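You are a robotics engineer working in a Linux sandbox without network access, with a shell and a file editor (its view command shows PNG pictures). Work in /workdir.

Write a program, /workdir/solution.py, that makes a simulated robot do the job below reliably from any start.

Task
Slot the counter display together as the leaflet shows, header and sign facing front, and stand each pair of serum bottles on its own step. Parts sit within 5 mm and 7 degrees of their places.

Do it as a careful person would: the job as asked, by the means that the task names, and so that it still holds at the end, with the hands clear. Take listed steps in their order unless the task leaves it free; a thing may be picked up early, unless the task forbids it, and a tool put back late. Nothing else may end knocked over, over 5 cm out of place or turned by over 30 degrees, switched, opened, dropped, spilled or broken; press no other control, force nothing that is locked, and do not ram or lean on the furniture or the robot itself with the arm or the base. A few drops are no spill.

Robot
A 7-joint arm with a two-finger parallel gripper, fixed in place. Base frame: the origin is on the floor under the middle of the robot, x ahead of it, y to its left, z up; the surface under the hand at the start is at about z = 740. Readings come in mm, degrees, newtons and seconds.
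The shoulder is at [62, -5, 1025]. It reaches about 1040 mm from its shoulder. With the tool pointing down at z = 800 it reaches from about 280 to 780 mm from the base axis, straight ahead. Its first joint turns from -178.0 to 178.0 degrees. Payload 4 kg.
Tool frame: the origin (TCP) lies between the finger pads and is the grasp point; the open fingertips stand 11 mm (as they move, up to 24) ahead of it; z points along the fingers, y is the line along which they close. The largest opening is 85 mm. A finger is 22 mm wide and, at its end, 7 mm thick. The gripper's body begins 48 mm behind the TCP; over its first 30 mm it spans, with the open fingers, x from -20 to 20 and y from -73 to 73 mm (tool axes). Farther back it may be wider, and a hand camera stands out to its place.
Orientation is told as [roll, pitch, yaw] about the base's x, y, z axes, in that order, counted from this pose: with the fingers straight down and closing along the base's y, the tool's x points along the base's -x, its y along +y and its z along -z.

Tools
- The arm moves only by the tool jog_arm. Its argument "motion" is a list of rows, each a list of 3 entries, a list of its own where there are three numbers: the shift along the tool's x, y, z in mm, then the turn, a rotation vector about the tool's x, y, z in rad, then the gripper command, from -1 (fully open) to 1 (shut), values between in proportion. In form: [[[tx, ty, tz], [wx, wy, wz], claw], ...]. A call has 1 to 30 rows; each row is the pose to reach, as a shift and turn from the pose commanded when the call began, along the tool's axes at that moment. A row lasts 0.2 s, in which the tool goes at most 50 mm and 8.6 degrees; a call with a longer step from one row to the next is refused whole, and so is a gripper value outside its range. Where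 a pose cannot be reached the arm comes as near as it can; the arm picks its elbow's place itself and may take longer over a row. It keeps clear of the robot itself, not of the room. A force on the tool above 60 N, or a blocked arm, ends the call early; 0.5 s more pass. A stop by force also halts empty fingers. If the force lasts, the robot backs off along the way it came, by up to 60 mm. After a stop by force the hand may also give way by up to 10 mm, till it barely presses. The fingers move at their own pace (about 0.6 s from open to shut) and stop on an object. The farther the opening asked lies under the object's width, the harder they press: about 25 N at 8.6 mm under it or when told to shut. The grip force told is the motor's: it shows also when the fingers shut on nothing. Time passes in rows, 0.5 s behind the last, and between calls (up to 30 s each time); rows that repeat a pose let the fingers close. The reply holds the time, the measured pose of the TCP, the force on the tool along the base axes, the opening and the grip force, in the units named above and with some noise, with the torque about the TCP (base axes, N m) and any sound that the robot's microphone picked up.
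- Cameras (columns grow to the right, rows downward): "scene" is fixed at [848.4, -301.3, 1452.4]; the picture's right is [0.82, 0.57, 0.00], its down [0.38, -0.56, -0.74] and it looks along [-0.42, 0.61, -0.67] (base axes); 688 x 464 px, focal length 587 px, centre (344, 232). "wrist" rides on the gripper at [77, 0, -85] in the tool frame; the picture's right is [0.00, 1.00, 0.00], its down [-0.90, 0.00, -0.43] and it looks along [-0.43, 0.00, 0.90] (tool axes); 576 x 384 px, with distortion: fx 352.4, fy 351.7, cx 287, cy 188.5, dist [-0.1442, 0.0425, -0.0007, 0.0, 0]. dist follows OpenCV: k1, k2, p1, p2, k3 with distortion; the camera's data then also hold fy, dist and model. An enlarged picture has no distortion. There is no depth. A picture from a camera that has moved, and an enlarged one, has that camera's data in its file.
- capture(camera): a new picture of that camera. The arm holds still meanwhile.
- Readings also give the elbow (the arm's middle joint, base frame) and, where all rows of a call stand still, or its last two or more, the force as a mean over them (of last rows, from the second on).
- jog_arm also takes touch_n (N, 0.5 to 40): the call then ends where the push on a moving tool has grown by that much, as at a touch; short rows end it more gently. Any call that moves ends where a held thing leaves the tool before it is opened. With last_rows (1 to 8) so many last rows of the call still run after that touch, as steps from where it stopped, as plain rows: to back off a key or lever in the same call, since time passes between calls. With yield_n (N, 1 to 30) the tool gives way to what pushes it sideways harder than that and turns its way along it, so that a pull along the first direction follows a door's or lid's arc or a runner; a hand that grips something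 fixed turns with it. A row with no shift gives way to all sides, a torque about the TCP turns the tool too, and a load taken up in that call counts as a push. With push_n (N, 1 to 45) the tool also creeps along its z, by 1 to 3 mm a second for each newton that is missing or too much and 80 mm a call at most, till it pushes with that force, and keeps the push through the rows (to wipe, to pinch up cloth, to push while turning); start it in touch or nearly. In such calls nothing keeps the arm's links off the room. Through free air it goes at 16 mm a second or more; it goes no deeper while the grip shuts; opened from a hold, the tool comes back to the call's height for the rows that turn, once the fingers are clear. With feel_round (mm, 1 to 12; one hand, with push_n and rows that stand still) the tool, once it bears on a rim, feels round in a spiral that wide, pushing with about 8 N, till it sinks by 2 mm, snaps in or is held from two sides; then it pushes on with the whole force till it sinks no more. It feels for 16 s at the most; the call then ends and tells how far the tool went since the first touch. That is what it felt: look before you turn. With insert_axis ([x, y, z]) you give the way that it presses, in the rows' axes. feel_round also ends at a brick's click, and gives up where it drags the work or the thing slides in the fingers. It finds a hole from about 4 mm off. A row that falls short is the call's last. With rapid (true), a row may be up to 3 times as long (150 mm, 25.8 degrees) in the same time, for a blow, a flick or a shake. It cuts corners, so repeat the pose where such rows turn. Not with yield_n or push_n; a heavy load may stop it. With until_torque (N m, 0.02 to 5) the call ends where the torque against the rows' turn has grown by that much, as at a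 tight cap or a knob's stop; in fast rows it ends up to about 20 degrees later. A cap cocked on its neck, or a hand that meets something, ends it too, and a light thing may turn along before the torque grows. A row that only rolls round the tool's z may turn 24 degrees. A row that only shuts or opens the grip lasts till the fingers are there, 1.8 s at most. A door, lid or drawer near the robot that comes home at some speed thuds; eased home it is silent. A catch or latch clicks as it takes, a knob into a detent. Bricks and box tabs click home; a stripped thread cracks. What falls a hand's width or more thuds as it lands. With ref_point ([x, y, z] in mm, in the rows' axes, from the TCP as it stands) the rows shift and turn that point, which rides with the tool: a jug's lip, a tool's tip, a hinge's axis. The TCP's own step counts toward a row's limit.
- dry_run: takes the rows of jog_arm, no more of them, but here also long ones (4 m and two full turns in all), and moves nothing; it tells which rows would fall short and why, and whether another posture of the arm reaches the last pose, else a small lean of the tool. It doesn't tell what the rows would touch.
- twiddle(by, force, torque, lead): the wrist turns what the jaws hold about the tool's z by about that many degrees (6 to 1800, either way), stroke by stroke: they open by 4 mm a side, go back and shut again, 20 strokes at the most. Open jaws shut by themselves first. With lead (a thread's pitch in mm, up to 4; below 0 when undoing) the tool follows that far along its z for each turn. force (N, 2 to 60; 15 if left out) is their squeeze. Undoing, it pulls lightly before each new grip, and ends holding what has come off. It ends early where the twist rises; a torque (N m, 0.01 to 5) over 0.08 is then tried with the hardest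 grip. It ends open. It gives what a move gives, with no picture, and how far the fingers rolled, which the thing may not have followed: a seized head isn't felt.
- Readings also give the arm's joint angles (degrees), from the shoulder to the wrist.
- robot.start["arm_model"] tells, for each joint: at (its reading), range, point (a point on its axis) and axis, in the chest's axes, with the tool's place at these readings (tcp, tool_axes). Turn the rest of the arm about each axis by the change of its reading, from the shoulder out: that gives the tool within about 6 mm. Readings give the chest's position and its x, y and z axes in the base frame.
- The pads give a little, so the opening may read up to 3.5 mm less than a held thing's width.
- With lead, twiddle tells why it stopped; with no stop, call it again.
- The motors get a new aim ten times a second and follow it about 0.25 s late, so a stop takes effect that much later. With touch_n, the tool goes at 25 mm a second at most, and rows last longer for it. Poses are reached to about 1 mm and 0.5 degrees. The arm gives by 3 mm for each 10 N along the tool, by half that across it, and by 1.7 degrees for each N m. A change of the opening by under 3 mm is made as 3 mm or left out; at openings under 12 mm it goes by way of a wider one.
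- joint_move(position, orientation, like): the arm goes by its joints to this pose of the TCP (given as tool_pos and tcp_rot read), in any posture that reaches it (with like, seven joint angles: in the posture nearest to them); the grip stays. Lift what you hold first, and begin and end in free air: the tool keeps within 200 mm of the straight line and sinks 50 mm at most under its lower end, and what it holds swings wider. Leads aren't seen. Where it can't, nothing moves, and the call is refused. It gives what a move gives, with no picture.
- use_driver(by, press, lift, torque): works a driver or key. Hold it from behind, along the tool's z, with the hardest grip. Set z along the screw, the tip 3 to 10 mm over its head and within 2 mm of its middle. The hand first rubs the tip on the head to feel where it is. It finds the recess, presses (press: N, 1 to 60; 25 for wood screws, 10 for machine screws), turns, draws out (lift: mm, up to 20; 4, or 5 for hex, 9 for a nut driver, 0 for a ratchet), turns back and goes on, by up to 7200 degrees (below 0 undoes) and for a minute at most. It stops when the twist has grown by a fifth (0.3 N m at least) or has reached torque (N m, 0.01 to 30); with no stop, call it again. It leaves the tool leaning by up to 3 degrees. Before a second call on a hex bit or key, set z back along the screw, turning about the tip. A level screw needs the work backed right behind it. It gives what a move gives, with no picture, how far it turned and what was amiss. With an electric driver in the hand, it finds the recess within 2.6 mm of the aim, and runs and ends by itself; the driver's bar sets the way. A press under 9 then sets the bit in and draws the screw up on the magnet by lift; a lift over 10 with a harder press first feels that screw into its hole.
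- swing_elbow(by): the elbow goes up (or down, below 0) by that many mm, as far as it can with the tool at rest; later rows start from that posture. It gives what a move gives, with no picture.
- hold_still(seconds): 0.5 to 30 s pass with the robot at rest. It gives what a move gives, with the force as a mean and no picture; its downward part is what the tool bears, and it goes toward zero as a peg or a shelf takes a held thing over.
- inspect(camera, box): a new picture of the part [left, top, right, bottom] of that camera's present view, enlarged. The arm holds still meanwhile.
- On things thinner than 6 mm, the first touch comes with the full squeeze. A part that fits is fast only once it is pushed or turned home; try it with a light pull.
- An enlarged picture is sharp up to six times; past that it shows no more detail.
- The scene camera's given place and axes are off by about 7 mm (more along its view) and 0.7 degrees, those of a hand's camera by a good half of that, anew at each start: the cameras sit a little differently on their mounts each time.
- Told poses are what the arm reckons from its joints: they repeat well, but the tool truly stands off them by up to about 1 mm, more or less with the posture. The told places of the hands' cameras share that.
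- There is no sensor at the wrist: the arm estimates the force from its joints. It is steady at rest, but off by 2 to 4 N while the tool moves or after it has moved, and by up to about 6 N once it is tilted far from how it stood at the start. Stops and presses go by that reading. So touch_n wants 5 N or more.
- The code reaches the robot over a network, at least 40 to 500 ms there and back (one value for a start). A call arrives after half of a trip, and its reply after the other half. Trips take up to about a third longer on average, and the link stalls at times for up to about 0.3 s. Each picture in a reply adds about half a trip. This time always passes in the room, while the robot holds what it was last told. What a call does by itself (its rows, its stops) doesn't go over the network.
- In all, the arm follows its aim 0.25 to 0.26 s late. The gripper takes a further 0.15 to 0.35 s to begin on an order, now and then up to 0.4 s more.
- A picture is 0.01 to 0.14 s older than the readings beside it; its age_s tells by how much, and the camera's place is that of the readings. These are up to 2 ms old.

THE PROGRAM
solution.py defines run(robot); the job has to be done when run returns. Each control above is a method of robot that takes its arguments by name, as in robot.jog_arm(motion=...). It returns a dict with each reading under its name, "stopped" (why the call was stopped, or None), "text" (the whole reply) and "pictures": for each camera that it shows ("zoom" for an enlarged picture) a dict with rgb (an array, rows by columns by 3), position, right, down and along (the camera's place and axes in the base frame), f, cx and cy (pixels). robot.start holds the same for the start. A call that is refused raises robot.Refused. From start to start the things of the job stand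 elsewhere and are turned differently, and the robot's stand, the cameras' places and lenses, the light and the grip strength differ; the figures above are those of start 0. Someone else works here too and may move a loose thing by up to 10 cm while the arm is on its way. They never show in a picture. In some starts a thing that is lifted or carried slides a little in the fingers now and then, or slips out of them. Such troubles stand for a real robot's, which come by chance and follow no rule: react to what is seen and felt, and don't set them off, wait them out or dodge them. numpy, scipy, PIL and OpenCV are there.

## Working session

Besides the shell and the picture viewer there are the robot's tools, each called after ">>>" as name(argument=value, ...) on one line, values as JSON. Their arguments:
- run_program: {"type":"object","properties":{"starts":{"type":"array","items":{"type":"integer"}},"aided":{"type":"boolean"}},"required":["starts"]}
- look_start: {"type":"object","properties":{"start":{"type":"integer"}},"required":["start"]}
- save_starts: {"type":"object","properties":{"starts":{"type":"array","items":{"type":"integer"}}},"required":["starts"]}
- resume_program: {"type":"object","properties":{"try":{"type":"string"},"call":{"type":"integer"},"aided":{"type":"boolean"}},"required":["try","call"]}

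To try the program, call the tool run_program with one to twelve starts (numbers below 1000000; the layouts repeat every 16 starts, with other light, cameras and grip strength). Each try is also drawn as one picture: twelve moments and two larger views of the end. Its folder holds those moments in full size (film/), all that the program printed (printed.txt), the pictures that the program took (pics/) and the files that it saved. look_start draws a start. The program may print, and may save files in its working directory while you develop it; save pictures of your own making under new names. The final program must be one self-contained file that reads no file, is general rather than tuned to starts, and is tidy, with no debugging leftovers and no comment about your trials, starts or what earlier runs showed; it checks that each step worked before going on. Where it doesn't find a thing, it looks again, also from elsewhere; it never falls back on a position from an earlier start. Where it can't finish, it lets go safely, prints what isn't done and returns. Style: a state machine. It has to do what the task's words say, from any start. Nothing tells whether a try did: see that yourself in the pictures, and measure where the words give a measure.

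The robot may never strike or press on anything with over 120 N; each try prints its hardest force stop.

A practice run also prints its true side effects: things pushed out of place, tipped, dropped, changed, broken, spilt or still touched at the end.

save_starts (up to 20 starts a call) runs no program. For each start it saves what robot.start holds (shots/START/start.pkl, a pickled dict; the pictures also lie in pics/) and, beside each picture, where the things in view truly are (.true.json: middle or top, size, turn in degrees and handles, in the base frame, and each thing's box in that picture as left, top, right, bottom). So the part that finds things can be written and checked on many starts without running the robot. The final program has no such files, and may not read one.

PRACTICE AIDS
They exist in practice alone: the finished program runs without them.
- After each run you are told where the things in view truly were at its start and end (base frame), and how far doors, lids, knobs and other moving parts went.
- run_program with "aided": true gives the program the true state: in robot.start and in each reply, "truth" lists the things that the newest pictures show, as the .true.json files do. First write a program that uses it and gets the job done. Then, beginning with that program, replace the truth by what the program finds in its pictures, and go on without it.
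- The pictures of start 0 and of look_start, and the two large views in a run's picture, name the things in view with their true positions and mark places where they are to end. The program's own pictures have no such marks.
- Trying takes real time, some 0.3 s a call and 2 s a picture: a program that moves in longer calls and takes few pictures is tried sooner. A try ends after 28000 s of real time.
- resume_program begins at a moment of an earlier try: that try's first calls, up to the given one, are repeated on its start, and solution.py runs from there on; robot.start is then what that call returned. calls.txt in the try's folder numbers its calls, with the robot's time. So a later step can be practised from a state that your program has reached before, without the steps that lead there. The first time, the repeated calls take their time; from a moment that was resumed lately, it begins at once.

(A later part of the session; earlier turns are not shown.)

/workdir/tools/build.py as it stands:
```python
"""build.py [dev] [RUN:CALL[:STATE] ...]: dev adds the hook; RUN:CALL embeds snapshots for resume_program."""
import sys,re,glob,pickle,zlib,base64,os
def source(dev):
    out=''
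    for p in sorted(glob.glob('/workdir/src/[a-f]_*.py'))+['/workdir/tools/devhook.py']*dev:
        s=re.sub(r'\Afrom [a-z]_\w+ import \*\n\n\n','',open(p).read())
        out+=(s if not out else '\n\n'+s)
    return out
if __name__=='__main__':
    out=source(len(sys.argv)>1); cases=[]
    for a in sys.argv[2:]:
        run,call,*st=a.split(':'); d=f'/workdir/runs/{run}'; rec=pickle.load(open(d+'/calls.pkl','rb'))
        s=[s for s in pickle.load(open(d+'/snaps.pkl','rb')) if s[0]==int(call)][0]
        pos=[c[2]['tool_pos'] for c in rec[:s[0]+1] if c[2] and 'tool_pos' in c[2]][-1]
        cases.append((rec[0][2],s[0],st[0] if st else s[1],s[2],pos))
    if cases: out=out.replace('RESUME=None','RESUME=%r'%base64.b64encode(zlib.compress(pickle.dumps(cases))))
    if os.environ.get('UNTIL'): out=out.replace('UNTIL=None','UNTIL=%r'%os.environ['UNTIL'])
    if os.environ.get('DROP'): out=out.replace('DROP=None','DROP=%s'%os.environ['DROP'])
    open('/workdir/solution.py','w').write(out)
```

```bash
cd /workdir && cat src/e_plan.py && cat tools/devhook.py
```

```text
from d_bench import *


# ------------------------------------------------------------------ grasps and routes

MARGIN = 25.0       # the room that the hand and its load keep on their way
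STAND_OFF = 50.0    # how far back the hand stops to look before it grasps
HOVER = 22.0        # how far over its place a part is held for the last look
SKIM = 5.0          # from how high the fingertips feel their way down beside a flat part
RIM = 6.0           # how far the fingers reach over the edge of a plate that they scoop up
STAGING = 2.0       # the cost of setting a part down and taking it anew
COCKING = 7.0       # the cost of taking a step with a leaning hand, which holds it by its edges only


@dataclass(eq=False)
class Grasp:
    pose: np.ndarray        # the tool in the part's frame
    width: float            # what it holds
    opening: float          # how wide the fingers come in
    release: float          # how wide they let go
    cost: float
    skims: bool = False     # whether the fingertips have to reach down to what the part lies on
    scoop: float = 0.0      # the fingers' slant, if it takes a lying plate by an edge with a gap under it
    sure: bool = True       # whether the part can be measured well enough in it to be seated


@lru_cache(maxsize=None)
def hand_points(opening):
    return hand_solids(opening).surface(9)


def pinches(point, closing, way, tilts, openings, cost=0.0, beyond=0.0, skims=False):
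    """Grasps whose pads end at or beyond a point, tilted about the line along which they close."""
    attitude = np.eye(4)
    attitude[:3, :3] = np.array([np.cross(closing, way), closing, way]).T
    back = shift(0, 0, beyond - tip_reach(openings[0]))
    return [Grasp(shift(point) @ attitude @ turn(Y, tilt) @ flip @ back, *openings, cost, skims)
            for tilt in tilts for flip in (UPRIGHT, HALF_TURN)]


def edge_pinches(shape, point, closing, openings, cost):
    """Grasps across the edges of a plate, from either face and at any slant."""
    grasps = []
    for way in (shape.normal, -shape.normal):
        for tilt in range(-60, 61, 15):
            corner = 11 * abs(np.sin(np.radians(tilt)))
            for past, skims in ((-1.0, True), (5.0, False)):
                tips = point + way * (shape.thickness / 2 + past - corner)
                grasps += pinches(tips, closing, way, [tilt], openings, cost + skims, skims=skims)
    return grasps


def web_pinches():
    """Grasps of a step with a fingertip's corner in each recess; their slant reaches farther than any other."""
    return [replace(grasp, sure=False) for tilt in (*range(-55, -24, 5), *range(25, 56, 5))
            for grasp in pinches(Z * (RECESS_FLOOR + 1 + 11 * abs(np.sin(np.radians(tilt)))), X, -Z, [tilt],
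                                 (36, 56, 54), 10, skims=True)]


@lru_cache(maxsize=None)
def usual_grasps(shape):
    """Grasps from above for a part that stands upright."""
    tilts = range(-45, 46, 5)
    if shape is SIDE:
        return pinches((0, 36, 4), X, -Z, range(-20, 21, 4), (6, 30, 17))
    if shape is STEP:
        return [grasp for x in (0, 25, 50) for grasp in
                pinches((x, 0, -6.5), Y, -Z, tilts[1::2], (44, 62, 55), 0.02 * x)]
    if shape is HEADER:
        return [grasp for x in range(-60, 61, 15) for grasp in
                pinches((x, 0, header_top(x) - 50), Y, -Z, tilts, (6, 34, 44), 0.01 * abs(x))]
    if shape is SIGN:
        return [grasp for z in (7, 11) for grasp in
                pinches((0, 0, z), Y, -Z, range(-20, 21, 10), (4, 16, 15), 0.3 * (z - 4))]
    return pinches((0, 0, 3), Y, -Z, (0, 5, 10, 20), (26, 44, 37))


@lru_cache(maxsize=None)
def all_grasps(shape):
    """The usual grasps, and those for a part that has fallen."""
    all_round, grasps = range(0, 360, 15), []
    if shape is SIDE:
        for y, z in ((30, 0), (70, 20), (65, -50), (0, -50), (-65, -50)):
            grasps += pinches((0, y, z), X, -Z, all_round, (6, 24, 17), 1.5, 8)
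        grasps += edge_pinches(SIDE, np.array([0, 79.5, 56]), Y, (25, 39, 37), 2)
        grasps += edge_pinches(SIDE, np.array([0, 53, 25]), Y, (78, 85, 85), 3)
        grasps += edge_pinches(SIDE, np.array([0, -62, -48.5]), Z, (55, 69, 67), 3)
    elif shape is STEP:
        for x in (0, 45, 78):
            grasps += pinches((x, 0, 0), Y, -Z, all_round, (44, 60, 55), 1 + 0.01 * x, 5)
        for x, y in product((0, 45), (-19, 19)):
            grasps += pinches((x, y, 0), Z, -Y, all_round, (30, 46, 42), 2, 14)
    elif shape is HEADER:
        for x, z in product((-75, 0, 75), (-25, 15)):
            grasps += pinches((x, 0, z), Y, -Z, all_round, (6, 24, 20), 1.5, 8)
        rim = [((x, 0, header_top(x)), -unit(np.array([x / 98 ** 2, 0, (header_top(x) - 23.5) / 29 ** 2])))
               for x in 98 * np.cos(np.radians(range(10, 171, 5)))]
        rim += [((x, 0, -52.5), Z) for x in (-86, *range(-56, 57, 8), 86)]
        rim += [((x, 0, z), -X * np.sign(x)) for x, z in product((-98, 98), range(-42, 20, 8))]
        for (point, way), (slant, opening, cost) in product(rim, ((40, 22, 3), (50, 27, 5))):
            grasps += [replace(grasp, scoop=slant, sure=False)
                       for grasp in pinches(point, Y, way, [0], (6, opening, 20), cost, RIM)]
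    elif shape is SIGN:
        for x, z in product((-22, 0, 22), (-7, 7)):
            grasps += pinches((x, 0, z), Y, -Z, all_round, (4, 16, 15), 2, 4)
        for z in (-9, 9):
            grasps += edge_pinches(SIGN, Z * z, X, (80, 85, 85), 3)
        for x in (-22, 22):
            grasps += edge_pinches(SIGN, X * x, Z, (42, 56, 54), 2)
    else:
        for z, tilt in product((0, -10), range(35, 136, 10)):
            cos, sin = np.cos(np.radians(tilt)), np.sin(np.radians(tilt))
            across = pinches((0, 0, z - 10 * cos), Y, -Z, [tilt], (26, 42, 37), 1, (7.5 - 11 * abs(cos)) / sin)
            grasps += [replace(grasp, sure=False) for grasp in across]
    hands = {grasp.opening: hand_solids(grasp.opening) for grasp in grasps}
    grasps = [grasp for grasp in grasps if hands[grasp.opening].at(grasp.pose).clearance(shape.points) > 1.5]
    return usual_grasps(shape) + grasps + (web_pinches() if shape is STEP else [])


# The shut fingertips, just over a face of a plate.
PRESSES = [grasp for closing in (X, Y) for grasp in pinches(Z * 3, closing, -Z, [0], (0, 0, 0))]


def press_spots(part):
    """Spots on the upper face of a lying plate, each with a cost that grows away from its middle."""
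    shape = part.shape
    up = shape.normal * np.sign(part.pose[2, :3] @ shape.normal)
    face, across = turn(np.cross(Z, up), 90), np.cross(up, Z)
    points = [(shape.points.mean(0) + (across * a + Z * b) * np.ptp(shape.points, axis=0) / 3, 2 * np.hypot(a, b))
              for a, b in product((0, 1, -1), repeat=2)]
    return [(Spot(shape, part.pose @ shift(point + up * shape.thickness / 2) @ face, 3, 0, 30), cost)
            for point, cost in points if shape.solids.clearance(point[None]) < 0]


def scooping(part, grasp):
    """The tool's poses before the edge of a lying plate, with a fingertip under it, and on the way up."""
    flat = part.pose @ grasp.pose
    fingers, under = flat[:3, 2], -np.sign(flat[2, 1])
    hinge, inward = part.points[(part.points @ fingers).argmax()], unit(fingers * [1, 1, 0])
    angles = np.linspace(0, grasp.scoop + 90 - angle(fingers, Z), 6)
    turns = [turned_about(hinge, np.cross(Z, inward), degrees) for degrees in angles]
    T = turns[-1] @ flat
    edge = apply(flat, (0, under * grasp.width / 2, tip_reach(grasp.width) - RIM))
    pad = apply(T, (0, under * grasp.opening / 2, tip_reach(grasp.opening) - RIM))
    arc = [shift(apply(raised, edge) - pad + 2 * inward) @ T for raised in turns]
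    return [shift(-9 * inward) @ arc[0], *arc]


# The planner's rounds: the grasps, how often the part may be taken anew, and the cost that ends the search.
SEARCH_ORDER = [(usual_grasps, 0, 9), (usual_grasps, 1, 14), (all_grasps, 0, 10), (all_grasps, 1, 19),
                (all_grasps, 4, np.inf)]


@dataclass
class Plan:
    part: Body
    grasp: Grasp
    source: Spot        # where the part rests, as the twin pose that the grasp refers to
    target: Spot        # where it is to go, likewise
    cost: float


class Planner:
    """Chooses grasps and collision-free ways within the arm's reach."""

    def __init__(self, arm):
        self.arm = arm
        self.mishaps = []       # poses that the tool failed to reach or to grasp at

    def held_over(self, spot, grasp, height):
        """The tool's pose with the part lifted out of a spot, leaning as the reach demands; and the lean."""
        T = shift(Z * height) @ spot.pose @ grasp.pose
        across = unit(T[:3, 1] * [1, 1, 0])
        facing = across @ self.arm.outward(place(T))
        pivot = place(spot.pose) + Z * spot.mouth - across * np.sign(facing) * (grasp.width / 2 - 3)
        return self.arm.lean(T, pivot, np.cross(Z, across) if abs(facing) > 0.6 else None)

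    def before(self, T):
        """The pose from which the hand goes straight in to T."""
        return self.arm.lean(T @ shift(0, 0, -STAND_OFF), apply(T, (0, 0, 10)))[0]

    def room(self, T, grasp, opening, obstacles):
        """The room round the hand and the wrist at a grasp and on the way to it."""
        points, wrist = hand_points(opening), self.arm.wrist(T)
        room = obstacles.clearance(apply(T, points))
        if grasp.skims and room > -1:
            room = obstacles.clearance(apply(shift(Z * SKIM) @ T, points))
        if room > 0:
            forearm = wrist - self.arm.forearm(wrist) * np.array([[0], [90], [180]])
            room = min(room, obstacles.clearance(apply(self.before(T), points)),
                       obstacles.distances(forearm).min() - 75)
        return room

    def failures(self, T):
        return sum(norm(place(T) - place(pose)) < 80 and norm(offset(T, pose)[3:]) < 18 for pose in self.mishaps)

    def access(self, spot, grasp, opening, obstacles):
        """The cheapest way to hold a part in a spot with this grasp: (cost, twin spot)."""
        options = []
        for twin in spot.shape.twins:
            T = spot.pose @ twin @ grasp.pose
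            if T[2, 2] < 0.1 and (abs(T[2, 1]) < 0.3 or not spot.shape.round):
                way, tilt = replace(spot, pose=spot.pose @ twin), angle(T[:3, 2], -Z)
                top, lean = self.held_over(way, grasp, spot.depth)
                cramped = norm((self.arm.wrist(top) - self.arm.shoulder)[:2]) < 0.39 * self.arm.span
                cocked = spot.shape is STEP and not spot.name and lean > 3
                if lean <= spot.lean and self.arm.at_ease(top) and not cramped:
                    options.append((4 * lean / spot.lean + 0.1 * lean + 0.015 * tilt + 0.0005 * tilt ** 2
                                    + abs(self.arm.roll(T)) / 100 + 1.5 * self.failures(T) ** 2
                                    + COCKING * cocked, way))
        best = np.inf, None
        for cost, way in sorted(options, key=lambda option: option[0]):
            if cost < best[0]:
                room = self.room(self.held_over(way, grasp, 0)[0], grasp, opening, obstacles)
                cost += 0.1 * max(9 - room, 0) ** 2
                if room > 0.5 and cost < best[0]:
                    best = cost, way
        return best

    def scoop_access(self, part, grasp, obstacles):
        """What it costs to scoop a plate up, and the spot that it is raised to."""
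        if abs((part.pose @ grasp.pose)[2, 1]) > 0.8:
            way = scooping(part, grasp)
            room = min(self.room(T, grasp, grasp.opening, obstacles) for T in way[:2])
            if room > 0 and self.arm.at_ease(way[0]) and self.arm.at_ease(way[1]):
                raised = Spot(part.shape, way[-1] @ inv(grasp.pose), 10, 0, 2)
                cost, spot = self.access(raised, grasp, grasp.opening, obstacles)
                return cost + 0.5 * max(5 - room, 0), spot
        return np.inf, None

    def pick_up(self, part, spot, grasp, obstacles):
        if grasp.scoop:
            return self.scoop_access(part, grasp, obstacles)
        return self.access(spot, grasp, grasp.opening, obstacles)

    def slide(self, bench, part):
        """The Plan to slide a lying plate to where it is easiest to take, or None."""
        shape, obstacles = part.shape, bench.obstacles([part])
        if shape not in RACKS or abs(part.pose[2, :3] @ shape.normal) < 0.9:
            return None
        starts = [Plan(part, press, spot, spot, cost + self.access(spot, press, 0, obstacles)[0])
                  for (spot, cost), press in product(press_spots(part), PRESSES)]
        starts = sorted(starts, key=lambda start: start.cost)[:6]
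        best = replace(starts[0], cost=np.inf)
        for move in bench.slides(part):
            body = Body(shape, move @ part.pose)
            plans = [replace(start, target=replace(start.source, pose=move @ start.source.pose)) for start in starts]
            for plan in plans:
                plan.cost = (plan.cost + self.access(plan.target, plan.grasp, 0, obstacles)[0]) / 4
            plan = min(plans, key=lambda plan: plan.cost)
            plan.cost += norm(place(move)) / 30
            if plan.cost + 4 < best.cost:
                plan.cost += min(grasp.cost + self.pick_up(body, bench.spot_of(body), grasp, obstacles)[0]
                                 for grasp in all_grasps(shape) if grasp.scoop or grasp.width > shape.thickness)
                best = min(best, plan, key=lambda plan: plan.cost)
        return best if best.cost < np.inf else None

    def plan(self, bench, part, seat, held=None, direct=True):
        """The next move of a part toward a seat, if need be to a spot where it can be taken anew.

        With direct off, the part is only to be set down out of the way. Returns None if that can't be done.
        """
        obstacles, goal = bench.obstacles([part]), bench.goal(seat)
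        source = None if held else bench.spot_of(part)

        @lru_cache(maxsize=None)
        def access(spot, grasp):
            if spot is goal and not grasp.sure:
                return np.inf, None
            return self.access(spot, grasp, grasp.release if spot is goal else grasp.opening, obstacles)

        @lru_cache(maxsize=None)
        def pick_up(grasp):
            return self.pick_up(part, source, grasp, obstacles)

        @lru_cache(maxsize=None)
        def stages_for(family):
            return [stage for stage in bench.stages(part, self.arm.shoulder, family is all_grasps)
                    if direct or held or norm(place(stage.pose) - place(part.pose)) > 100]

        def onward_costs(stages, grasps, regrasps):
            """What it costs to bring the part to the seat by way of each stage; legs to stages count half."""
            grasps = [grasp for grasp in grasps if not grasp.scoop and (regrasps > 1 or access(goal, grasp)[1])]
            holds = np.array([[access(stage, grasp)[0] + grasp.cost / 2 for grasp in grasps] for stage in stages])
            seating = np.array([access(goal, grasp)[0] + grasp.cost / 2 for grasp in grasps])
            stops = STAGING + np.array([stage.risk for stage in stages])
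            costs = stops + (holds + seating).min(1, initial=np.inf)
            for _ in range(regrasps - 1):
                holding = (holds / 2 + costs[:, None]).min(0)
                costs = np.minimum(costs, stops + (holds / 2 + holding).min(1))
            return costs if direct else np.minimum(costs, 60 + stops)

        best = Plan(part, held, source, goal, np.inf)
        for family, regrasps, enough in SEARCH_ORDER:
            grasps = family(part.shape)
            picks = {held: (0, None)} if held else {grasp: pick_up(grasp) for grasp in grasps}
            picks = {grasp: pick for grasp, pick in picks.items() if pick[0] < np.inf}
            stages = stages_for(family) if picks and regrasps else []
            targets = [(goal, 1, 0)] if direct else []
            if stages:
                targets += zip(stages, [0.5] * len(stages), onward_costs(stages, grasps, regrasps))
            targets.sort(key=lambda target: target[2])
            for (target, share, onward), (grasp, (pick, start)) in product(targets, picks.items()):
                if (grasp.cost + pick) * share + onward < best.cost:
                    put, end = access(target, grasp)
                    cost = (grasp.cost + pick + put) * share + onward
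                    if cost < best.cost:
                        best = Plan(part, grasp, start, end, cost)
            if best.cost < enough:
                return best
        return None

    def route(self, goal, points, obstacles):
        """Poses to a goal that keep the points (in the tool frame) clear, and the room at each."""
        start = self.arm.pose
        ends = [obstacles.clearance(apply(T, points)) for T in (start, goal)]
        extremes = points[::len(points) // 60]
        high = max(place(start)[2], place(goal)[2])
        best = np.inf, None, None
        for midway, rise, inward in product((0.5, 0, 1), (0, 20, 40, 65, 90, 120, 160, 200, 260), (0, 70, 140)):
            cost = rise + inward + 100 * (midway != 0.5)
            if cost < best[0]:
                corners = [np.r_[place(T)[:2], high + rise] for T in (start, goal)]
                middle = np.mean(corners, 0)
                corners.insert(1, middle - self.arm.outward(middle) * inward)
                poses = self.arm.sweep(start, goal, corners, midway)
                rooms = np.array([obstacles.clearance(apply(T, points)) for T in poses])
                swung = np.array([[norm((apply(T, extremes) - apply(end, extremes))[:, :2], axis=1).min()
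                                   for T in poses] for end in (start, goal)])
                wanted = np.minimum(MARGIN, (np.array(ends)[:, None] - 1 + 0.4 * swung).min(0))
                cost += 25 * max((wanted - rooms).max(), 0) + 250 * any(not self.arm.at_ease(T) for T in poses[2:])
                if cost < best[0]:
                    best = cost, poses, rooms
        return best[1:]
import pickle as _pk, time as _tm, traceback as _tb, io as _io, base64 as _b64, zlib as _zl
_SHAPES={s.name:s for s in [PLINTH,SIDE,STEP,HEADER,SIGN,*BOTTLES,RACKS[SIDE]]}
class _P(_pk.Pickler):
    def persistent_id(s,o):
        if isinstance(o,Shape): return ('shape',o.name)
        if isinstance(o,Spot):
            for k,q in enumerate(SEATS):
                if q is o: return ('seat',k)
        if isinstance(o,type) and globals().get(o.__name__) is o and o.__module__==Job.__module__: return ('cls',o.__name__)
class _U(_pk.Unpickler):
    def persistent_load(s,p): return _SHAPES[p[1]] if p[0]=='shape' else SEATS[p[1]] if p[0]=='seat' else globals()[p[1]]
def snapshot(job):
    d={k:v for k,v in job.__dict__.items() if k not in('robot','arm','eyes','planner','state') and not callable(v)}
    f=_io.BytesIO(); _P(f).dump((d,{k:c.__dict__ for k,c in job.eyes.cameras.items()},job.arm.claw,{k:v for k,v in job.arm.reading.items() if k not in('pictures','truth','text')})); return f.getvalue()
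def restore(job,blob):
    d,cams,claw,reading=_U(_io.BytesIO(blob)).load(); job.__dict__.update(d)
    if job.bench and isinstance(job.bench.racks,Solids):
        b=job.bench; parts=b.parts; b.racks=[]; b.parts=[h for k,h in enumerate(b.homes) if h.shape is not HEADER or abs(h.pose[:3,0]@b.frame[:3,0])>.9]; b.note_homes(); b.parts=parts; b.refusals=set(); job.clues=[]
    job.__dict__.setdefault('in_doubt',False)
    if job.origin is None and job.plan: job.origin=job.plan.source
    if job.bench: job.bench.__dict__.setdefault('surroundings',SURROUNDINGS.at(job.bench.frame))
    if job.bench:
        if not isinstance(job.bench.__dict__.get('traces'),dict):
            old=job.bench.__dict__.get('traces',[]); job.bench.traces={}
            for q in old: job.bench.traces.setdefault(q.shape,[]).append(q.pose)
        if job.held: job.bench.traces.setdefault(job.plan.part.shape,[job.plan.part.pose])
        for r,h in zip(job.bench.racks,[h for h in job.bench.homes if h.shape in RACKS]): r.shape=RACKS[h.shape]
    job.arm.claw=claw; job.arm.reading=reading
    for k,c in cams.items(): job.eyes.cameras[k].__dict__.update(c)
class _Spy:
    def __init__(s,robot,log,start=None):
        s.r=robot; s.start=start or robot.start; s.Refused=robot.Refused; s.rec=[('start',{},s.strip(s.start))]; s.log=log; s.truth=robot.start.get('truth',[]); s.clock=0; s.snaps=[]
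    def strip(s,r): return {**r,'pictures':{k:{a:b for a,b in p.items() if a!='rgb'} for k,p in r.get('pictures',{}).items()}}
    def __getattr__(s,n):
        def f(**k):
            try: r=getattr(s.r,n)(**k)
            except s.Refused as e: s.log('   REFUSED',e); s.rec.append((n,k,None)); raise
            s.rec.append((n,k,s.strip(r))); s.clock=r.get('clock',s.clock)
            if r.get('truth'): s.truth=r['truth']
            ex=[l for l in r['text'].split('\n') if l.startswith('heard')]
            if r['stopped'] and not (k.get('touch_n')==TOUCH and 'as much as was ask' in r['stopped']) or ex: s.log('   !',len(s.rec)-1,str(r['stopped'])[:70],ex,'F',r.get('ft_force'),'w',r.get('width'))
            return r
        return f
_fo=fit_one; _LAST=[None]
def fit_one(*a,**k):
    _LAST[0]=_fo(*a,**k); return _LAST[0]
def instrument(job,spy,log):
    f1=lambda v:'('+' '.join(f'{x:.1f}' for x in np.ravel(v))+')'
    def terr(b):
        T=[t for t in spy.truth if b.shape.name.split()[-1] in t['name']]
        if not T: return ''
        t=min(T,key=lambda t:norm(t['centre']-place(b.pose))); R=turn(Z,45)[:3,:3]
        return f" err{f1(R@(place(b.pose)-t['centre']))} tilt {angle(b.pose[:3,2],Z):.0f}/{t['tilt']}"
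    last={}
    fu=Bench.follow_up
    def follow_up(self,*a,**k):
        last['fits']=fu(self,*a,**k); return last['fits']
    Bench.follow_up=follow_up
    def wrap_(name):
        h=getattr(job,name)
        def g():
            t=_tm.process_time(); n0=len(spy.rec)-1; h0=job.held; nxt=None
            spy.snaps.append((n0,name,snapshot(job)))
            if UNTIL and name=='approach' and job.seat.name.endswith(tuple(UNTIL.split(','))) and job.bench.at_home(job.plan.part): return State.STOP
            try:
                if name=='carry': forced_drop(job,log)
                nxt=h(); return nxt
            finally:
                x=''; b=job.bench; p=job.plan
                try:
                    fs=lambda q: f" fit {last['fits'][q].seen:.0f}/{last['fits'][q].support:.2f}"
                    if name in('survey','search','review') and b: x='missing '+str([s.name for s in b.missing()])+' '+' '.join(f"{q.shape.name[:4]}{f1(apply(inv(b.frame),place(q.pose)))}t{angle(q.pose[:3,2],Z):.0f}" for q in b.parts if name=='search' and (not any(b.occupant(s,4.5,5.5) is q for s in SEATS)) and not any(norm(place(q.pose)-place(hm.pose))<4 for hm in b.homes))+terr(b.plinth)
                    if name=='choose' and nxt is State.APPROACH: x=f"{job.seat.name} cost {p.cost:.1f} to '{p.target.name}' lean {job.planner.held_over(p.source,p.grasp,p.source.depth)[1]} {job.planner.held_over(p.target,p.grasp,p.target.depth)[1]} tilt {angle((p.source.pose@p.grasp.pose)[:3,2],-Z):.0f} {angle((p.target.pose@p.grasp.pose)[:3,2],-Z):.0f} w{p.grasp.width}{'s'*p.grasp.skims}"+('' if p.target.name else f" at{f1(apply(inv(b.frame),place(p.target.pose)))}t{angle(p.target.pose[:3,2],Z):.0f}")
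                    if name=='choose' and nxt is State.SLIDE: x=f'{p.part.shape.name} cost {p.cost:.1f} {f1(apply(inv(b.frame),place(p.source.pose)))} to {f1(apply(inv(b.frame),place(p.target.pose)))}'
                    if name=='approach': x=fs(p.part)+terr(p.part)
                    if name=='grasp': x=f'w {job.arm.width}'+(' scoop' if p.grasp.scoop else f' look {_LAST[0].seen:.0f}/{_LAST[0].support:.2f}/{_LAST[0].least:.2f}')
                    if name=='aim' and job.held: x=f"slip{f1(offset(np.eye(4),inv(job.held.pose)@h0.pose))}"+fs(p.part)+terr(p.part)+' | base'+fs(b.plinth)+terr(b.plinth)
                    if name=='insert' and job.held: x=f"stops {[round(float(c[2]['tool_pos'][2]-place(job.planner.held_over(p.target,job.held,0)[0])[2]),1) for c in spy.rec[n0+1:] if c[2] and c[2]['stopped']]} left {place(job.arm.pose)[2]-place(job.planner.held_over(p.target,job.held,0)[0])[2]:.1f} F{f1(job.arm.reading['ft_force'])} probes {len(job.probes)}"
                    if name=='verify': m=misfit(p.part.shape,p.part.pose,b.seat_pose(job.seat) if p.target.name else p.target.pose); x=f"misfit{f1(m[0])} {m[1]:.1f}"+fs(p.part)+terr(p.part)
                except Exception as e: x='logerr '+repr(e)
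                if name not in('carry','release','lift') or nxt is None: log(f"{n0} {spy.clock:.0f}s {name}>{nxt.name.lower() if nxt else 'EXC'} {x}"+(f" cpu{_tm.process_time()-t:.0f}" if _tm.process_time()-t>8 else ''))
        setattr(job,name,g)
    for s in State:
        if s is not State.STOP: wrap_(s.name.lower())
DROP=None
def forced_drop(job,log):
    """DROP = (salt, {word: chance}): lets go part way along the route, once a seat."""
    if not DROP or job.counts['forced '+job.seat.name]: return
    job.counts['forced '+job.seat.name]+=1
    rng=np.random.default_rng([DROP[0],SEATS.index(job.seat),int(abs(job.robot.start['tool_pos'][0])*10)])
    if rng.random()>max([p for w,p in DROP[1].items() if w in job.seat.name],default=0): return
    if len(DROP)>2:
        rng=np.random.default_rng([DROP[0],int(job.eyes.first['scene'].image.sum())%100000])
        d=np.array([rng.uniform(*r) for r in DROP[2]]); c=place(job.arm.pose@inv(job.held.pose))
        T=shift(job.bench.frame[:3,:3]@d[:3])@turned_about(c,Z,d[3])@job.arm.pose
        job.arm.follow([job.arm.lean(shift(0,0,d[2])@job.arm.pose)[0],job.arm.lean(T)[0]],.3)
        log(f'   DROP {job.seat.name} by',np.round(d)); job.arm.grip(job.held.width+20); raise Interrupted
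    t=job.plan.target; pts=np.r_[hand_points(round(job.arm.width)),apply(inv(job.held.pose),job.plan.part.shape.points)]
    poses,rooms=job.planner.route(job.planner.held_over(t,job.held,t.depth+HOVER)[0],pts,job.bench.obstacles())
    share=rng.random()**1.3; n=max(1,int(share*len(poses))); job.move(poses[:n],np.clip(rooms[:n]/35,.3,.8))
    log(f'   DROP {job.seat.name} share {share:.2f} at',np.round(apply(inv(job.bench.frame),place(job.arm.pose@inv(job.held.pose)))))
    job.arm.grip(job.held.width+9); raise Interrupted
def blank(start):
    for k,p in start['pictures'].items(): p['rgb']=np.full((464,688,3) if k=='scene' else (384,576,3),128,np.uint8)
    return start
RESUME=None
UNTIL=None
def run(robot):
    out=open('log.txt','w')
    def log(*a): print(*a,file=out,flush=True)
    start=None
    if RESUME: start,n0,name,blob,_=min(_pk.loads(_zl.decompress(_b64.b64decode(RESUME))),key=lambda c:norm(np.array(c[4])-robot.start['tool_pos'])); blank(start)
    spy=_Spy(robot,log,start)
    try:
        job=Job(spy)
        if RESUME:
            restore(job,blob); spy.rec+=[('skip',{},None)]*n0; job.state=State[name.upper()]
            if norm(np.array(job.arm.reading['tool_pos'])-robot.start['tool_pos'])>3: job.arm.reading=robot.start
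        instrument(job,spy,log); job.run()
    except Exception: log(_tb.format_exc()); print('crash')
    finally: _pk.dump(spy.rec,open('calls.pkl','wb')); _pk.dump(spy.snaps,open('snaps.pkl','wb'))
```

```bash
cd /workdir && export PYTHONPATH=tools:$PYTHONPATH && UNTIL="purple bottle" python tools/build.py dev 056_start918:171 056_start909:554 && ls -la solution.py && sed -n 165,175p runs/056_start918/calls.txt | cut -c1-160; sed -n 550,558p runs/056_start909/calls.txt | cut -c1-160
```

```text
-rw-r--r-- 1 agent agent 143184 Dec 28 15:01 solution.py
165 255.8 s capture
166 259.0 s jog_arm
167 259.1 s capture
168 262.4 s jog_arm
169 262.5 s capture
170 262.6 s inspect
171 262.8 s inspect
172 296.0 s jog_arm
173 297.4 s jog_arm
174 297.4 s capture
175 300.8 s jog_arm
550 1102.2 s capture
551 1105.5 s jog_arm
552 1105.7 s capture
553 1105.9 s inspect
554 1106.1 s inspect
555 1139.5 s jog_arm
556 1140.9 s jog_arm
557 1141.0 s capture
558 1144.4 s jog_arm
```

>>> resume_program(try="056_start918", call=171, aided=true)

```text
start 918: the program ran to its end; ended at 947 s after 173 calls; force stops 0; side effects: cd pink0 on the floor; cd yellow1 on the floor; cd header on the floor; picture: runs/066_start918/film.png
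truly, at the start (base frame, mm): display side middle [313.0, 468.0, 824.0], turned -45.0 degrees; display side middle [270.0, 511.0, 824.0], turned -45.0 degrees; display step middle [712.0, 288.0, 763.0], turned -45.0 degrees; serum bottle middle [429.0, 239.0, 782.0], turned -20.0 degrees; serum bottle middle [305.0, 362.0, 782.0], turned -95.0 degrees; display step middle [655.0, 231.0, 763.0], turned -45.0 degrees; serum bottle middle [499.0, 141.0, 782.0], turned 105.0 degrees; serum bottle middle [387.0, 280.0, 782.0], turned -45.0 degrees; display step middle [599.0, 175.0, 763.0], turned -45.0 degrees; serum bottle middle [346.0, 321.0, 782.0], turned -70.0 degrees; serum bottle middle [470.0, 198.0, 782.0], turned 5.0 degrees; display header middle [362.0, 645.0, 800.0], turned -45.0 degrees; display sign middle [206.0, 581.0, 769.0], turned -45.0 degrees; display work board middle [458.0, 387.0, 750.0], turned -45.0 degrees; display plinth middle [486.0, 416.0, 761.0], turned -45.0 degrees
truly, at the end (base frame, mm): display side middle [541.0, 237.0, 830.0], turned -59.0 degrees; display side middle [468.0, 357.0, 830.0], turned -59.0 degrees; display step middle [544.0, 319.0, 867.0], turned -59.0 degrees; serum bottle middle [329.0, 95.0, 13.0], turned -67.0 degrees; serum bottle middle [305.0, 363.0, 782.0], turned -95.0 degrees; display step middle [498.0, 293.0, 837.0], turned -59.0 degrees; serum bottle middle [501.0, 138.0, 782.0], turned 107.0 degrees; serum bottle middle [314.0, 131.0, 34.0], turned -111.0 degrees; display step middle [451.0, 267.0, 807.0], turned -59.0 degrees; serum bottle middle [336.0, 313.0, 782.0], turned -73.0 degrees; serum bottle middle [490.0, 161.0, 782.0], turned 2.0 degrees; display header middle [148.0, 224.0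, 31.0], turned -31.0 degrees; display sign middle [206.0, 582.0, 769.0], turned -45.0 degrees; display work board middle [457.0, 388.0, 750.0], turned -45.0 degrees
Stopped: too many looks for a way to take the right side
Not done: right side, left side, middle step, top step, header, left purple bottle, right purple bottle, left yellow bottle, right yellow bottle, left pink bottle, right pink bottle, sign
```

>>> resume_program(try="056_start909", call=554, aided=true)

```text
start 909: the program ran to its end; ended at 1436 s after 109 calls; force stops 0; side effects: none; picture: runs/067_start909/film.png
truly, at the start (base frame, mm): display side middle [206.0, 503.0, 824.0], turned -45.0 degrees; display side middle [164.0, 546.0, 824.0], turned -45.0 degrees; display step middle [606.0, 323.0, 763.0], turned -45.0 degrees; serum bottle middle [341.0, 281.0, 782.0], turned 108.0 degrees; serum bottle middle [199.0, 397.0, 782.0], turned -95.0 degrees; display step middle [549.0, 267.0, 763.0], turned -45.0 degrees; serum bottle middle [404.0, 192.0, 782.0], turned 30.0 degrees; serum bottle middle [282.0, 330.0, 782.0], turned -7.0 degrees; display step middle [493.0, 210.0, 763.0], turned -45.0 degrees; serum bottle middle [248.0, 375.0, 782.0], turned 91.0 degrees; serum bottle middle [363.0, 233.0, 782.0], turned 5.0 degrees; display header middle [256.0, 680.0, 800.0], turned -45.0 degrees; display sign middle [100.0, 617.0, 769.0], turned -45.0 degrees; display work board middle [351.0, 422.0, 750.0], turned -45.0 degrees; display plinth middle [380.0, 451.0, 761.0], turned -45.0 degrees
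truly, at the end (base frame, mm): display side middle [437.0, 412.0, 830.0], turned -45.0 degrees; display side middle [338.0, 512.0, 830.0], turned -45.0 degrees; display step middle [382.0, 456.0, 837.0], turned 135.0 degrees; serum bottle middle [321.0, 442.0, 850.0], turned 116.0 degrees; serum bottle middle [366.0, 396.0, 850.0], turned -99.0 degrees; display step middle [344.0, 419.0, 807.0], turned 135.0 degrees; serum bottle middle [360.0, 478.0, 880.0], turned 69.0 degrees; serum bottle middle [405.0, 432.0, 880.0], turned -20.0 degrees; display step middle [419.0, 494.0, 867.0], turned -45.0 degrees; serum bottle middle [441.0, 471.0, 910.0], turned 66.0 degrees; serum bottle middle [397.0, 516.0, 910.0], turned 14.0 degrees; display header middle [444.0, 518.0, 912.0], turned -45.0 degrees; display sign middle [149.0, 606.0, 754.0], turned -45.0 degrees; display plinth middle [381.0, 455.0, 761.0], turned -45.0 degrees; display work board middle [352.0, 421.0, 750.0], turned -45.0 degrees
Stopped: too many looks for a way to take the sign
Not done: sign
```

```bash
cd /workdir && cut -c1-220 runs/066_start918/log.txt | head -60; echo ------; cut -c1-220 runs/067_start909/log.txt | head -40
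```

```text
171 0s choose>slide header cost 13.2 (-257.2 125.9 5.3) to (-317.2 125.9 5.3) cpu29
171 311s slide>EXC 
179 314s recover>search 
181 326s search>choose missing [] head(-263.0 159.1 0.2)t94 err(1.5 -0.2 -1.0) tilt 0/0 cpu20
190 326s choose>slide header cost 13.0 (-257.9 125.6 5.8) to (-317.9 125.6 5.8) cpu31
190 371s slide>EXC 
197 374s recover>search 
199 389s search>choose missing [] head(-263.6 159.5 -0.1)t94 err(1.1 -0.2 -1.1) tilt 0/0 cpu21
208 389s choose>slide header cost 13.7 (-322.9 116.1 6.3) to (-382.9 116.1 6.3) cpu29
208 438s slide>EXC 
216 441s recover>search 
218 453s search>choose missing [] head(-319.1 160.4 -0.9)t94 err(0.8 -0.4 -1.3) tilt 0/0 cpu18
227 453s choose>approach header cost 17.2 to '' lean 0.0 0.0 tilt 40 90 w6 at(219.5 -95.0 98.0)t90 cpu42
227 493s approach>grasp  fit 3009/0.95 err(0.7 -0.4 -1.3) tilt 94/95
231 510s grasp>lift w 6.4 scoop
   ! 243 stopped in row 30: the held thing left the tool; the commanded pose is ['heard: thud, thud'] F [-3.2, 1.3, -2.0] w 0.0
241 525s carry>EXC 
   ! 244 None ['heard: thud, thud'] F [-3.2, 1.3, -2.2] w 0.0
243 528s recover>search 
245 590s search>choose missing ['step', 'step', 'step', 'side', 'side', 'header', 'pink bottle', 'yellow bottle'] yell(207.2 -185.9 32.8)t0 purp(-33.7 -177.6 32.6)t0 purp(181.7 -178.1 35.1)t5 cpu194
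264 590s choose>search 
264 674s search>choose missing ['step', 'step', 'step', 'side', 'side', 'pink bottle', 'yellow bottle'] yell(207.3 -185.9 32.8)t0 purp(-33.5 -177.3 32.4)t1 purp(181.7 -177.6 35.1)t5 head(55.4 -111.4 97.4)t96 err(-91.2 80
283 674s choose>approach header cost 6.3 to '' lean 0.0 0.0 tilt 81 30 w6 at(-160.3 -85.6 52.5)t0
283 717s approach>EXC  fit 11631/0.94 err(-1.1 11.4 -18.0) tilt 96/102
285 720s recover>search 
   ! 288 None ['heard: thud'] F [-2.3, 0.5, -1.1] w 34.4
287 778s search>choose missing ['step', 'step', 'step', 'side', 'side', 'header', 'pink bottle', 'yellow bottle'] yell(207.1 -185.8 32.8)t0 purp(-33.9 -179.0 31.9)t1 purp(182.0 -177.5 35.1)t5 cpu179
306 778s choose>search 
306 862s search>choose missing ['step', 'step', 'side', 'side', 'header', 'pink bottle', 'yellow bottle'] yell(207.3 -185.7 33.0)t0 purp(-33.5 -178.7 32.3)t1 purp(182.0 -177.6 35.2)t5 err(1.4 -0.6 -1.2) tilt 0/0 cpu142
325 862s choose>search 
325 947s search>choose missing ['step', 'step', 'side', 'side', 'header', 'pink bottle', 'yellow bottle'] yell(207.1 -185.8 32.8)t0 purp(-33.8 -178.8 32.3)t1 purp(181.9 -177.6 35.3)t5 cpu150
344 947s choose>EXC 
------
554 0s choose>slide sign cost 5.5 (-272.2 -48.1 6.5) to (-292.2 -48.1 6.5) cpu38
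554 1153s slide>search 
562 1166s search>choose missing [] sign(-274.9 -49.7 5.0)t102 err(-0.3 -0.4 -0.5) tilt 0/0 cpu13
571 1166s choose>approach sign cost 27.8 to '' lean 0.0 0.0 tilt 33 45 w80s at(-220.4 -85.5 21.0)t180 cpu30
571 1202s approach>grasp  fit 548/0.84 err(-0.6 1.0 -1.7) tilt 101/101
575 1219s grasp>search w 84.8 look 239/1.00/1.00
589 1232s search>choose missing [] sign(-270.4 -51.8 4.3)t104 err(-0.2 0.3 -0.6) tilt 0/0 cpu13
598 1232s choose>slide sign cost 5.6 (-270.4 -51.3 6.3) to (-290.4 -51.3 6.3) cpu39
598 1279s slide>search 
606 1320s search>choose missing ['sign']  err(0.5 -0.6 -0.5) tilt 0/0 cpu33
625 1320s choose>search 
625 1376s search>choose missing ['sign']  err(0.5 -0.7 -0.7) tilt 0/0 cpu31
644 1376s choose>search 
644 1435s search>choose missing ['sign']  err(0.6 -0.6 -0.7) tilt 0/0 cpu35
663 1435s choose>EXC 
```

View /workdir/runs/066_start918/film.png

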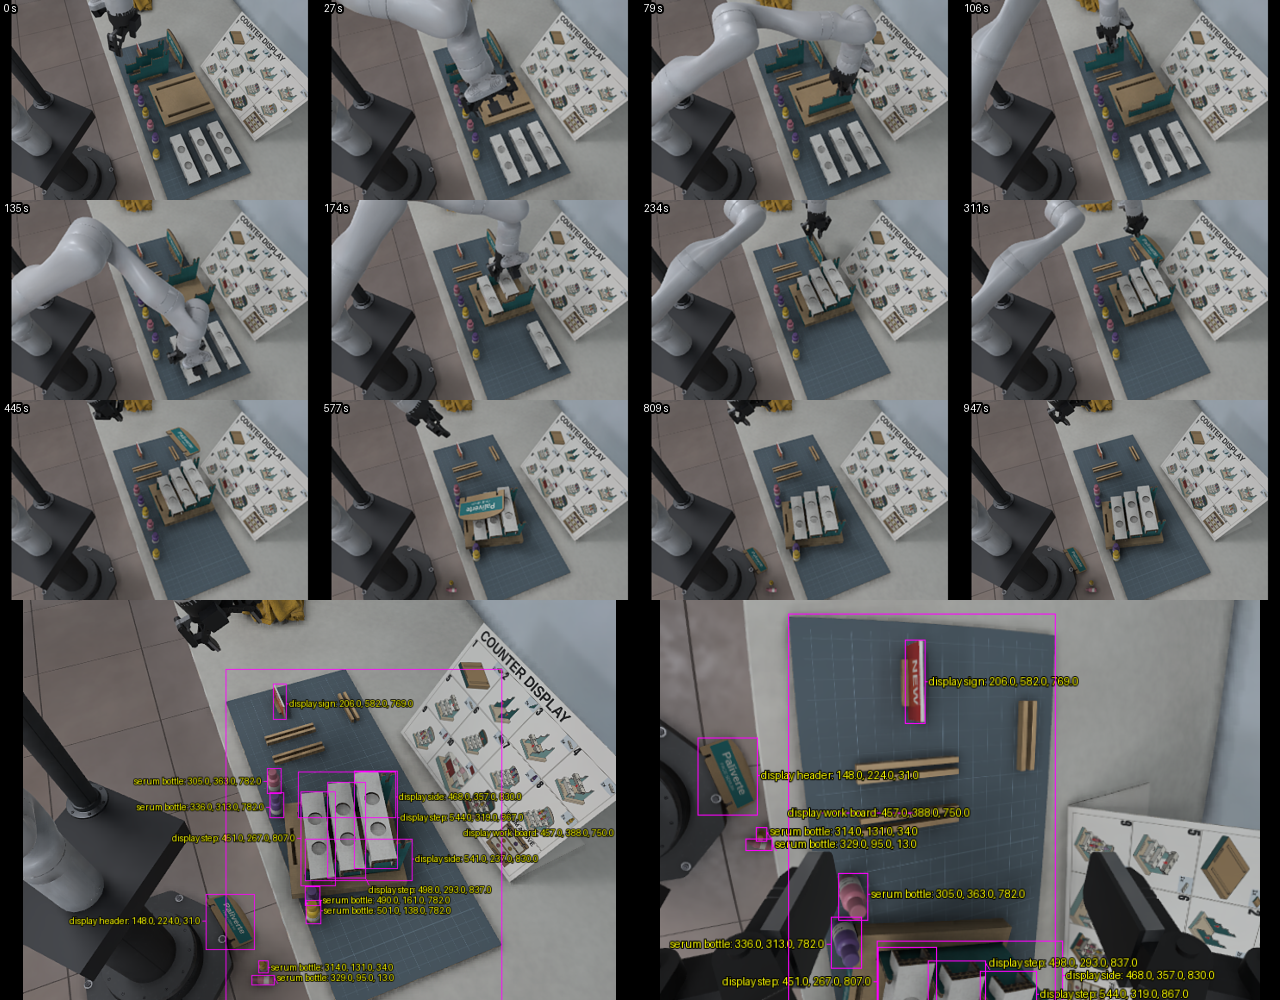

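```bash
cd /workdir && cat src/c_arm.py
```

```text
from b_vision import *


# ------------------------------------------------------------------ the arm

DOWN = np.diag([-1.0, 1.0, -1.0, 1.0])      # the tool's axes at a reading of [0, 0, 0]
ROW_SHIFT, ROW_TURN = 40.0, 7.5             # the longest rows in free air


class Arm:
    """Moves the tool through poses and keeps the latest readings."""

    def __init__(self, robot):
        self.robot, self.reading = robot, robot.start
        self.claw = -1.0
        self.model = model = robot.start["arm_model"]
        self.chest = shift(robot.start["chest position"])
        joints = np.array(model["point"], float)
        self.shoulder = np.r_[joints[0, :2], joints[1, 2]] + place(self.chest)
        self.upper, self.fore = norm(joints[3] - joints[1]), norm(joints[5] - joints[3])
        self.hand_length = norm(model["tcp"] - joints[5])
        self.span = self.upper + self.fore - 7
        self.ranges = np.array(model["range"], float)

    @property
    def pose(self):
        T = shift(self.reading["tool_pos"])
        T[:3, :3] = Rotation.from_euler("xyz", self.reading["tcp_rot"], degrees=True).as_matrix()
        return T @ DOWN

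    @property
    def width(self):
        return float(self.reading["width"])

    @property
    def solids(self):
        """The hand, the forearm and the upper arm as they stand."""
        elbow = np.array(self.reading["elbow"], float)
        links = [hand_solids(self.width).at(self.pose)]
        for end in (self.shoulder, self.wrist(self.pose)):
            axis = np.cross(Z, end - elbow)
            link = shift((elbow + end) / 2) @ turn(unit(axis), angle(Z, end - elbow))
            links.append(Solids(link, (55, 55, norm(end - elbow) / 2 + 40), 55))
        return Solids.join(links)

    @property
    def joints(self):
        return np.array(self.reading["joint angles"], float)

    @property
    def strained(self):
        """Whether a joint stands at an end of its range."""
        return np.abs(self.ranges.T - self.joints).min() < 3

    @property
    def flipped(self):
        """Whether the wrist is bent the other way than the plans count on."""
        return self.joints[5] < 0 or abs(self.joints[4]) > 125

    def pose_at(self, joints):
        """The tool's pose at these joint angles."""
        T = shift(self.model["tcp"])
        T[:3, :3] = np.transpose(self.model["tool_axes"])
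        for k in reversed(range(len(joints))):
            T = turned_about(self.model["point"][k], self.model["axis"][k], joints[k] - self.model["at"][k]) @ T
        return self.chest @ T

    def wrist(self, T):
        return place(T) - T[:3, 2] * self.hand_length

    def stretch(self, T):
        return norm(self.wrist(T) - self.shoulder)

    def outward(self, point):
        return unit((point - self.shoulder) * [1, 1, 0])

    def forearm(self, wrist):
        """The way from the elbow to the wrist, with the elbow up."""
        distance = np.clip(norm(wrist - self.shoulder), 0.3 * self.span, self.span)
        cosine = (distance ** 2 + self.fore ** 2 - self.upper ** 2) / (2 * distance * self.fore)
        ray = unit(wrist - self.shoulder)
        return ray * cosine + unit(ray * ray[2] - Z) * np.sqrt(1 - cosine ** 2)

    def forearm_axes(self, wrist):
        """The forearm's way, and the ways across it to its right and to its upper side."""
        forearm, right = self.forearm(wrist), np.cross(self.outward(wrist), Z)
        return forearm, right, np.cross(right, forearm)

    def unrolled(self, point, fingers):
        """The tool's pose at a point with its fingers along a way, when the wrist is bent but not wound."""
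        forearm, _, over = self.forearm_axes(point - fingers * self.hand_length)
        x = over - (forearm + fingers) * (fingers @ over) / (1 + forearm @ fingers)
        T = shift(point)
        T[:3, :3] = np.array([x, np.cross(fingers, x), fingers]).T
        return T

    def roll(self, T):
        """How far the hand is wound, from -180 to 180; it can't pass from one end to the other."""
        return heading(T[:3, 0] @ self.unrolled(place(T), T[:3, 2])[:3, :3])

    def at_ease(self, T):
        """Whether the elbow and the wrist keep well within their ranges at a pose."""
        forearm, right, over = self.forearm_axes(self.wrist(T))
        fingers, roll = T[:3, 2], self.roll(T)
        bend, sideways = angle(forearm, fingers), heading([-fingers @ over, -fingers @ right])
        if bend > 20 and abs(sideways) < 100:
            free = bend < 113 and abs(roll) < 170 and abs(roll - sideways) < 158
        else:
            free = bend < 45 and abs(roll) < 100
        return free and 0.38 * self.span < self.stretch(T) <= self.span + 1

    def lean(self, T, pivot=None, axis=None, slack=0.0):
        """Leans a pose about an axis till it is within reach; returns it and the angle."""
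        if self.stretch(T) <= self.span - slack:
            return T, 0.0
        pivot = place(T) if pivot is None else pivot
        toward = np.cross(self.outward(place(T)), Z)
        axis = toward if axis is None else axis * (1 if axis @ toward > 0 else -1)
        angles = np.arange(0, 70, 0.25)
        turns = Rotation.from_rotvec(angles[:, None] * axis, degrees=True)
        within = norm(turns.apply(self.wrist(T) - pivot) + pivot - self.shoulder, axis=1) <= self.span - slack
        if not within.any():
            return T, np.inf
        return turned_about(pivot, axis, angles[within.argmax()]) @ T, angles[within.argmax()]

    def eased(self, point, fingers):
        """The fingers' way at a point, turned toward the forearm where the wrist can't bend that far."""
        for _ in range(4):
            forearm = self.forearm(point - fingers * self.hand_length)
            excess = angle(forearm, fingers) - 112
            if excess <= 0:
                break
            fingers = apply(turn(unit(np.cross(fingers, forearm)), excess), fingers)
        return fingers

    def sweep(self, start, end, corners, midway):
        """Poses by way of three corners that turn from start to end without winding the wrist up.

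        midway is the share of the turn that is done at the middle corner.
        """
        knots = np.array([place(start), *corners, place(end)])
        shares = np.array([0, 0, midway, 1, 1])
        rolls = self.roll(start), self.roll(end)
        turning = max(abs(rolls[1] - rolls[0]) / 7, angle(start[:3, 2], end[:3, 2]) / 5)
        counts = np.maximum(norm(np.diff(knots, axis=0), axis=1) / 15, np.diff(shares) * turning)
        marks = np.r_[0, np.cumsum(counts + 1e-6)]
        poses = []
        for mark in np.linspace(0, marks[-1], int(marks[-1]) + 2)[1:-1]:
            share = np.interp(mark, marks, shares)
            point = np.array([np.interp(mark, marks, knot) for knot in knots.T])
            fingers = self.eased(point, unit(start[:3, 2] * (1 - share) + end[:3, 2] * share - Z * 1e-3))
            T = self.unrolled(point, fingers) @ turn(Z, np.interp(share, (0, 1), rolls))
            poses.append(self.lean(T, slack=min(mark, marks[-1] - mark, 6))[0])
        return poses + [end]

    def follow(self, poses, speed=1.0, rest=0, **options):
        """Moves through the poses, each at a share of the full speed; False if the arm was stopped."""
        poses = [self.pose, *poses]
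        changes = np.array([offset(a, b) for a, b in zip(poses, poses[1:])])
        spans = np.maximum(norm(changes[:, :3], axis=1) / ROW_SHIFT, norm(changes[:, 3:], axis=1) / ROW_TURN)
        clock = np.r_[0, np.cumsum(spans / speed + 1e-6)]
        rows = []
        for moment in np.linspace(0, clock[-1], int(clock[-1]) + 2)[1:]:
            k = min(np.searchsorted(clock, moment), len(changes)) - 1
            rows.append(poses[k] @ twist(changes[k] * (moment - clock[k]) / (clock[k + 1] - clock[k])))
        rows += rows[-1:] * rest
        for first in range(0, len(rows), 30):
            steps = [offset(self.pose, T) for T in rows[first:first + 30]]
            motion = [[s[:3].tolist(), np.radians(s[3:]).tolist(), self.claw] for s in steps]
            self.reading = self.robot.jog_arm(motion=motion, **options)
            miss = offset(self.pose, rows[first:first + 30][-1])
            if self.reading["stopped"] or norm(miss[:3]) > 9 or norm(miss[3:]) > 4:
                return False
        return True

    def go_by_joints(self, T, **options):
        angles = Rotation.from_matrix((T @ DOWN)[:3, :3]).as_euler("xyz", degrees=True)
        self.reading = self.robot.joint_move(position=place(T).tolist(), orientation=angles.tolist(), **options)

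    def unwind(self, T):
        """Goes through free air to a pose, in the elbow-up posture that the plans count on.

        If there is no direct way, the wrist is turned over high up, with the hand in line with the forearm.
        """
        usual = np.array([heading(self.outward(self.wrist(T))), 20, 0, 85, 0, 75, -self.roll(T)])
        try:
            self.go_by_joints(T, like=usual.tolist())
        except self.robot.Refused:
            self.go_by_joints(T)
            now = self.joints
            straight = np.array([usual[0], 0, 0, 75, now[4], np.copysign(15, now[5]), now[6]])
            turned = np.r_[straight[:4], 0, straight[5], usual[6]]
            for start, end in ((now, straight), (straight, turned), (turned, usual)):
                for joints in np.linspace(start, end, 4)[1:]:
                    self.go_by_joints(self.pose_at(joints), like=joints.tolist())
            self.go_by_joints(T, like=usual.tolist())

    def raise_elbow(self):
        wrist = self.wrist(self.pose)
        if self.reading["elbow"][2] < (wrist - self.forearm(wrist) * self.fore)[2] - 30:
            self.reading = self.robot.swing_elbow(by=200)

    def settle(self, T):
        """Takes up what a move fell short of its end."""
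        for _ in range(3):
            miss = offset(self.pose, T)
            if norm(miss[:3]) < 0.25 and norm(miss[3:]) < 0.15 or not self.follow([T], 0.3):
                break

    def grip(self, opening):
        self.claw = float(np.clip(1 - opening / 42.5, -1, 1))
        self.follow([self.pose], rest=3)


class Eyes:
    """Takes pictures with both cameras."""

    def __init__(self, arm):
        self.arm = arm
        self.cameras = {"scene": Camera(), "wrist": Camera(on_hand=True)}
        self.first = {name: self.view(arm.reading["pictures"][name], name) for name in self.cameras}
        for view in self.first.values():
            view.camera.balance(view.brightest(), BRIGHTEST_RGB)
        self.mount = inv(arm.pose) @ self.first["wrist"].told

    def view(self, picture, camera):
        return View(picture, self.cameras[camera], self.arm.solids)

    def look(self, camera):
        return self.view(self.arm.robot.capture(camera=camera)["pictures"][camera], camera)

    def zoom(self, points):
        """An enlarged picture from the scene camera round these points."""
        whole = self.first["scene"]
        size = np.array([whole.width, whole.height])
        at = whole.project(points)
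        half = size / 2 * np.clip(((np.ptp(at, axis=0) + 16) / size).max(), 1 / 6, 0.9)
        middle = np.clip((at.min(0) + at.max(0)) / 2, half, size - half)
        box = [int(round(edge)) for edge in (*(middle - half), *(middle + half))]
        return self.view(self.arm.robot.inspect(camera="scene", box=box)["pictures"]["zoom"], "scene")

    def facing(self, point, attitude, distance):
        """The tool's pose, turned like attitude, from which its camera looks at a point."""
        T = attitude.copy()
        sight = (T @ self.mount @ turn(X, 8))[:3, 2]
        T[:3, 3] = point - sight * distance - T[:3, :3] @ place(self.mount)
        return T
```

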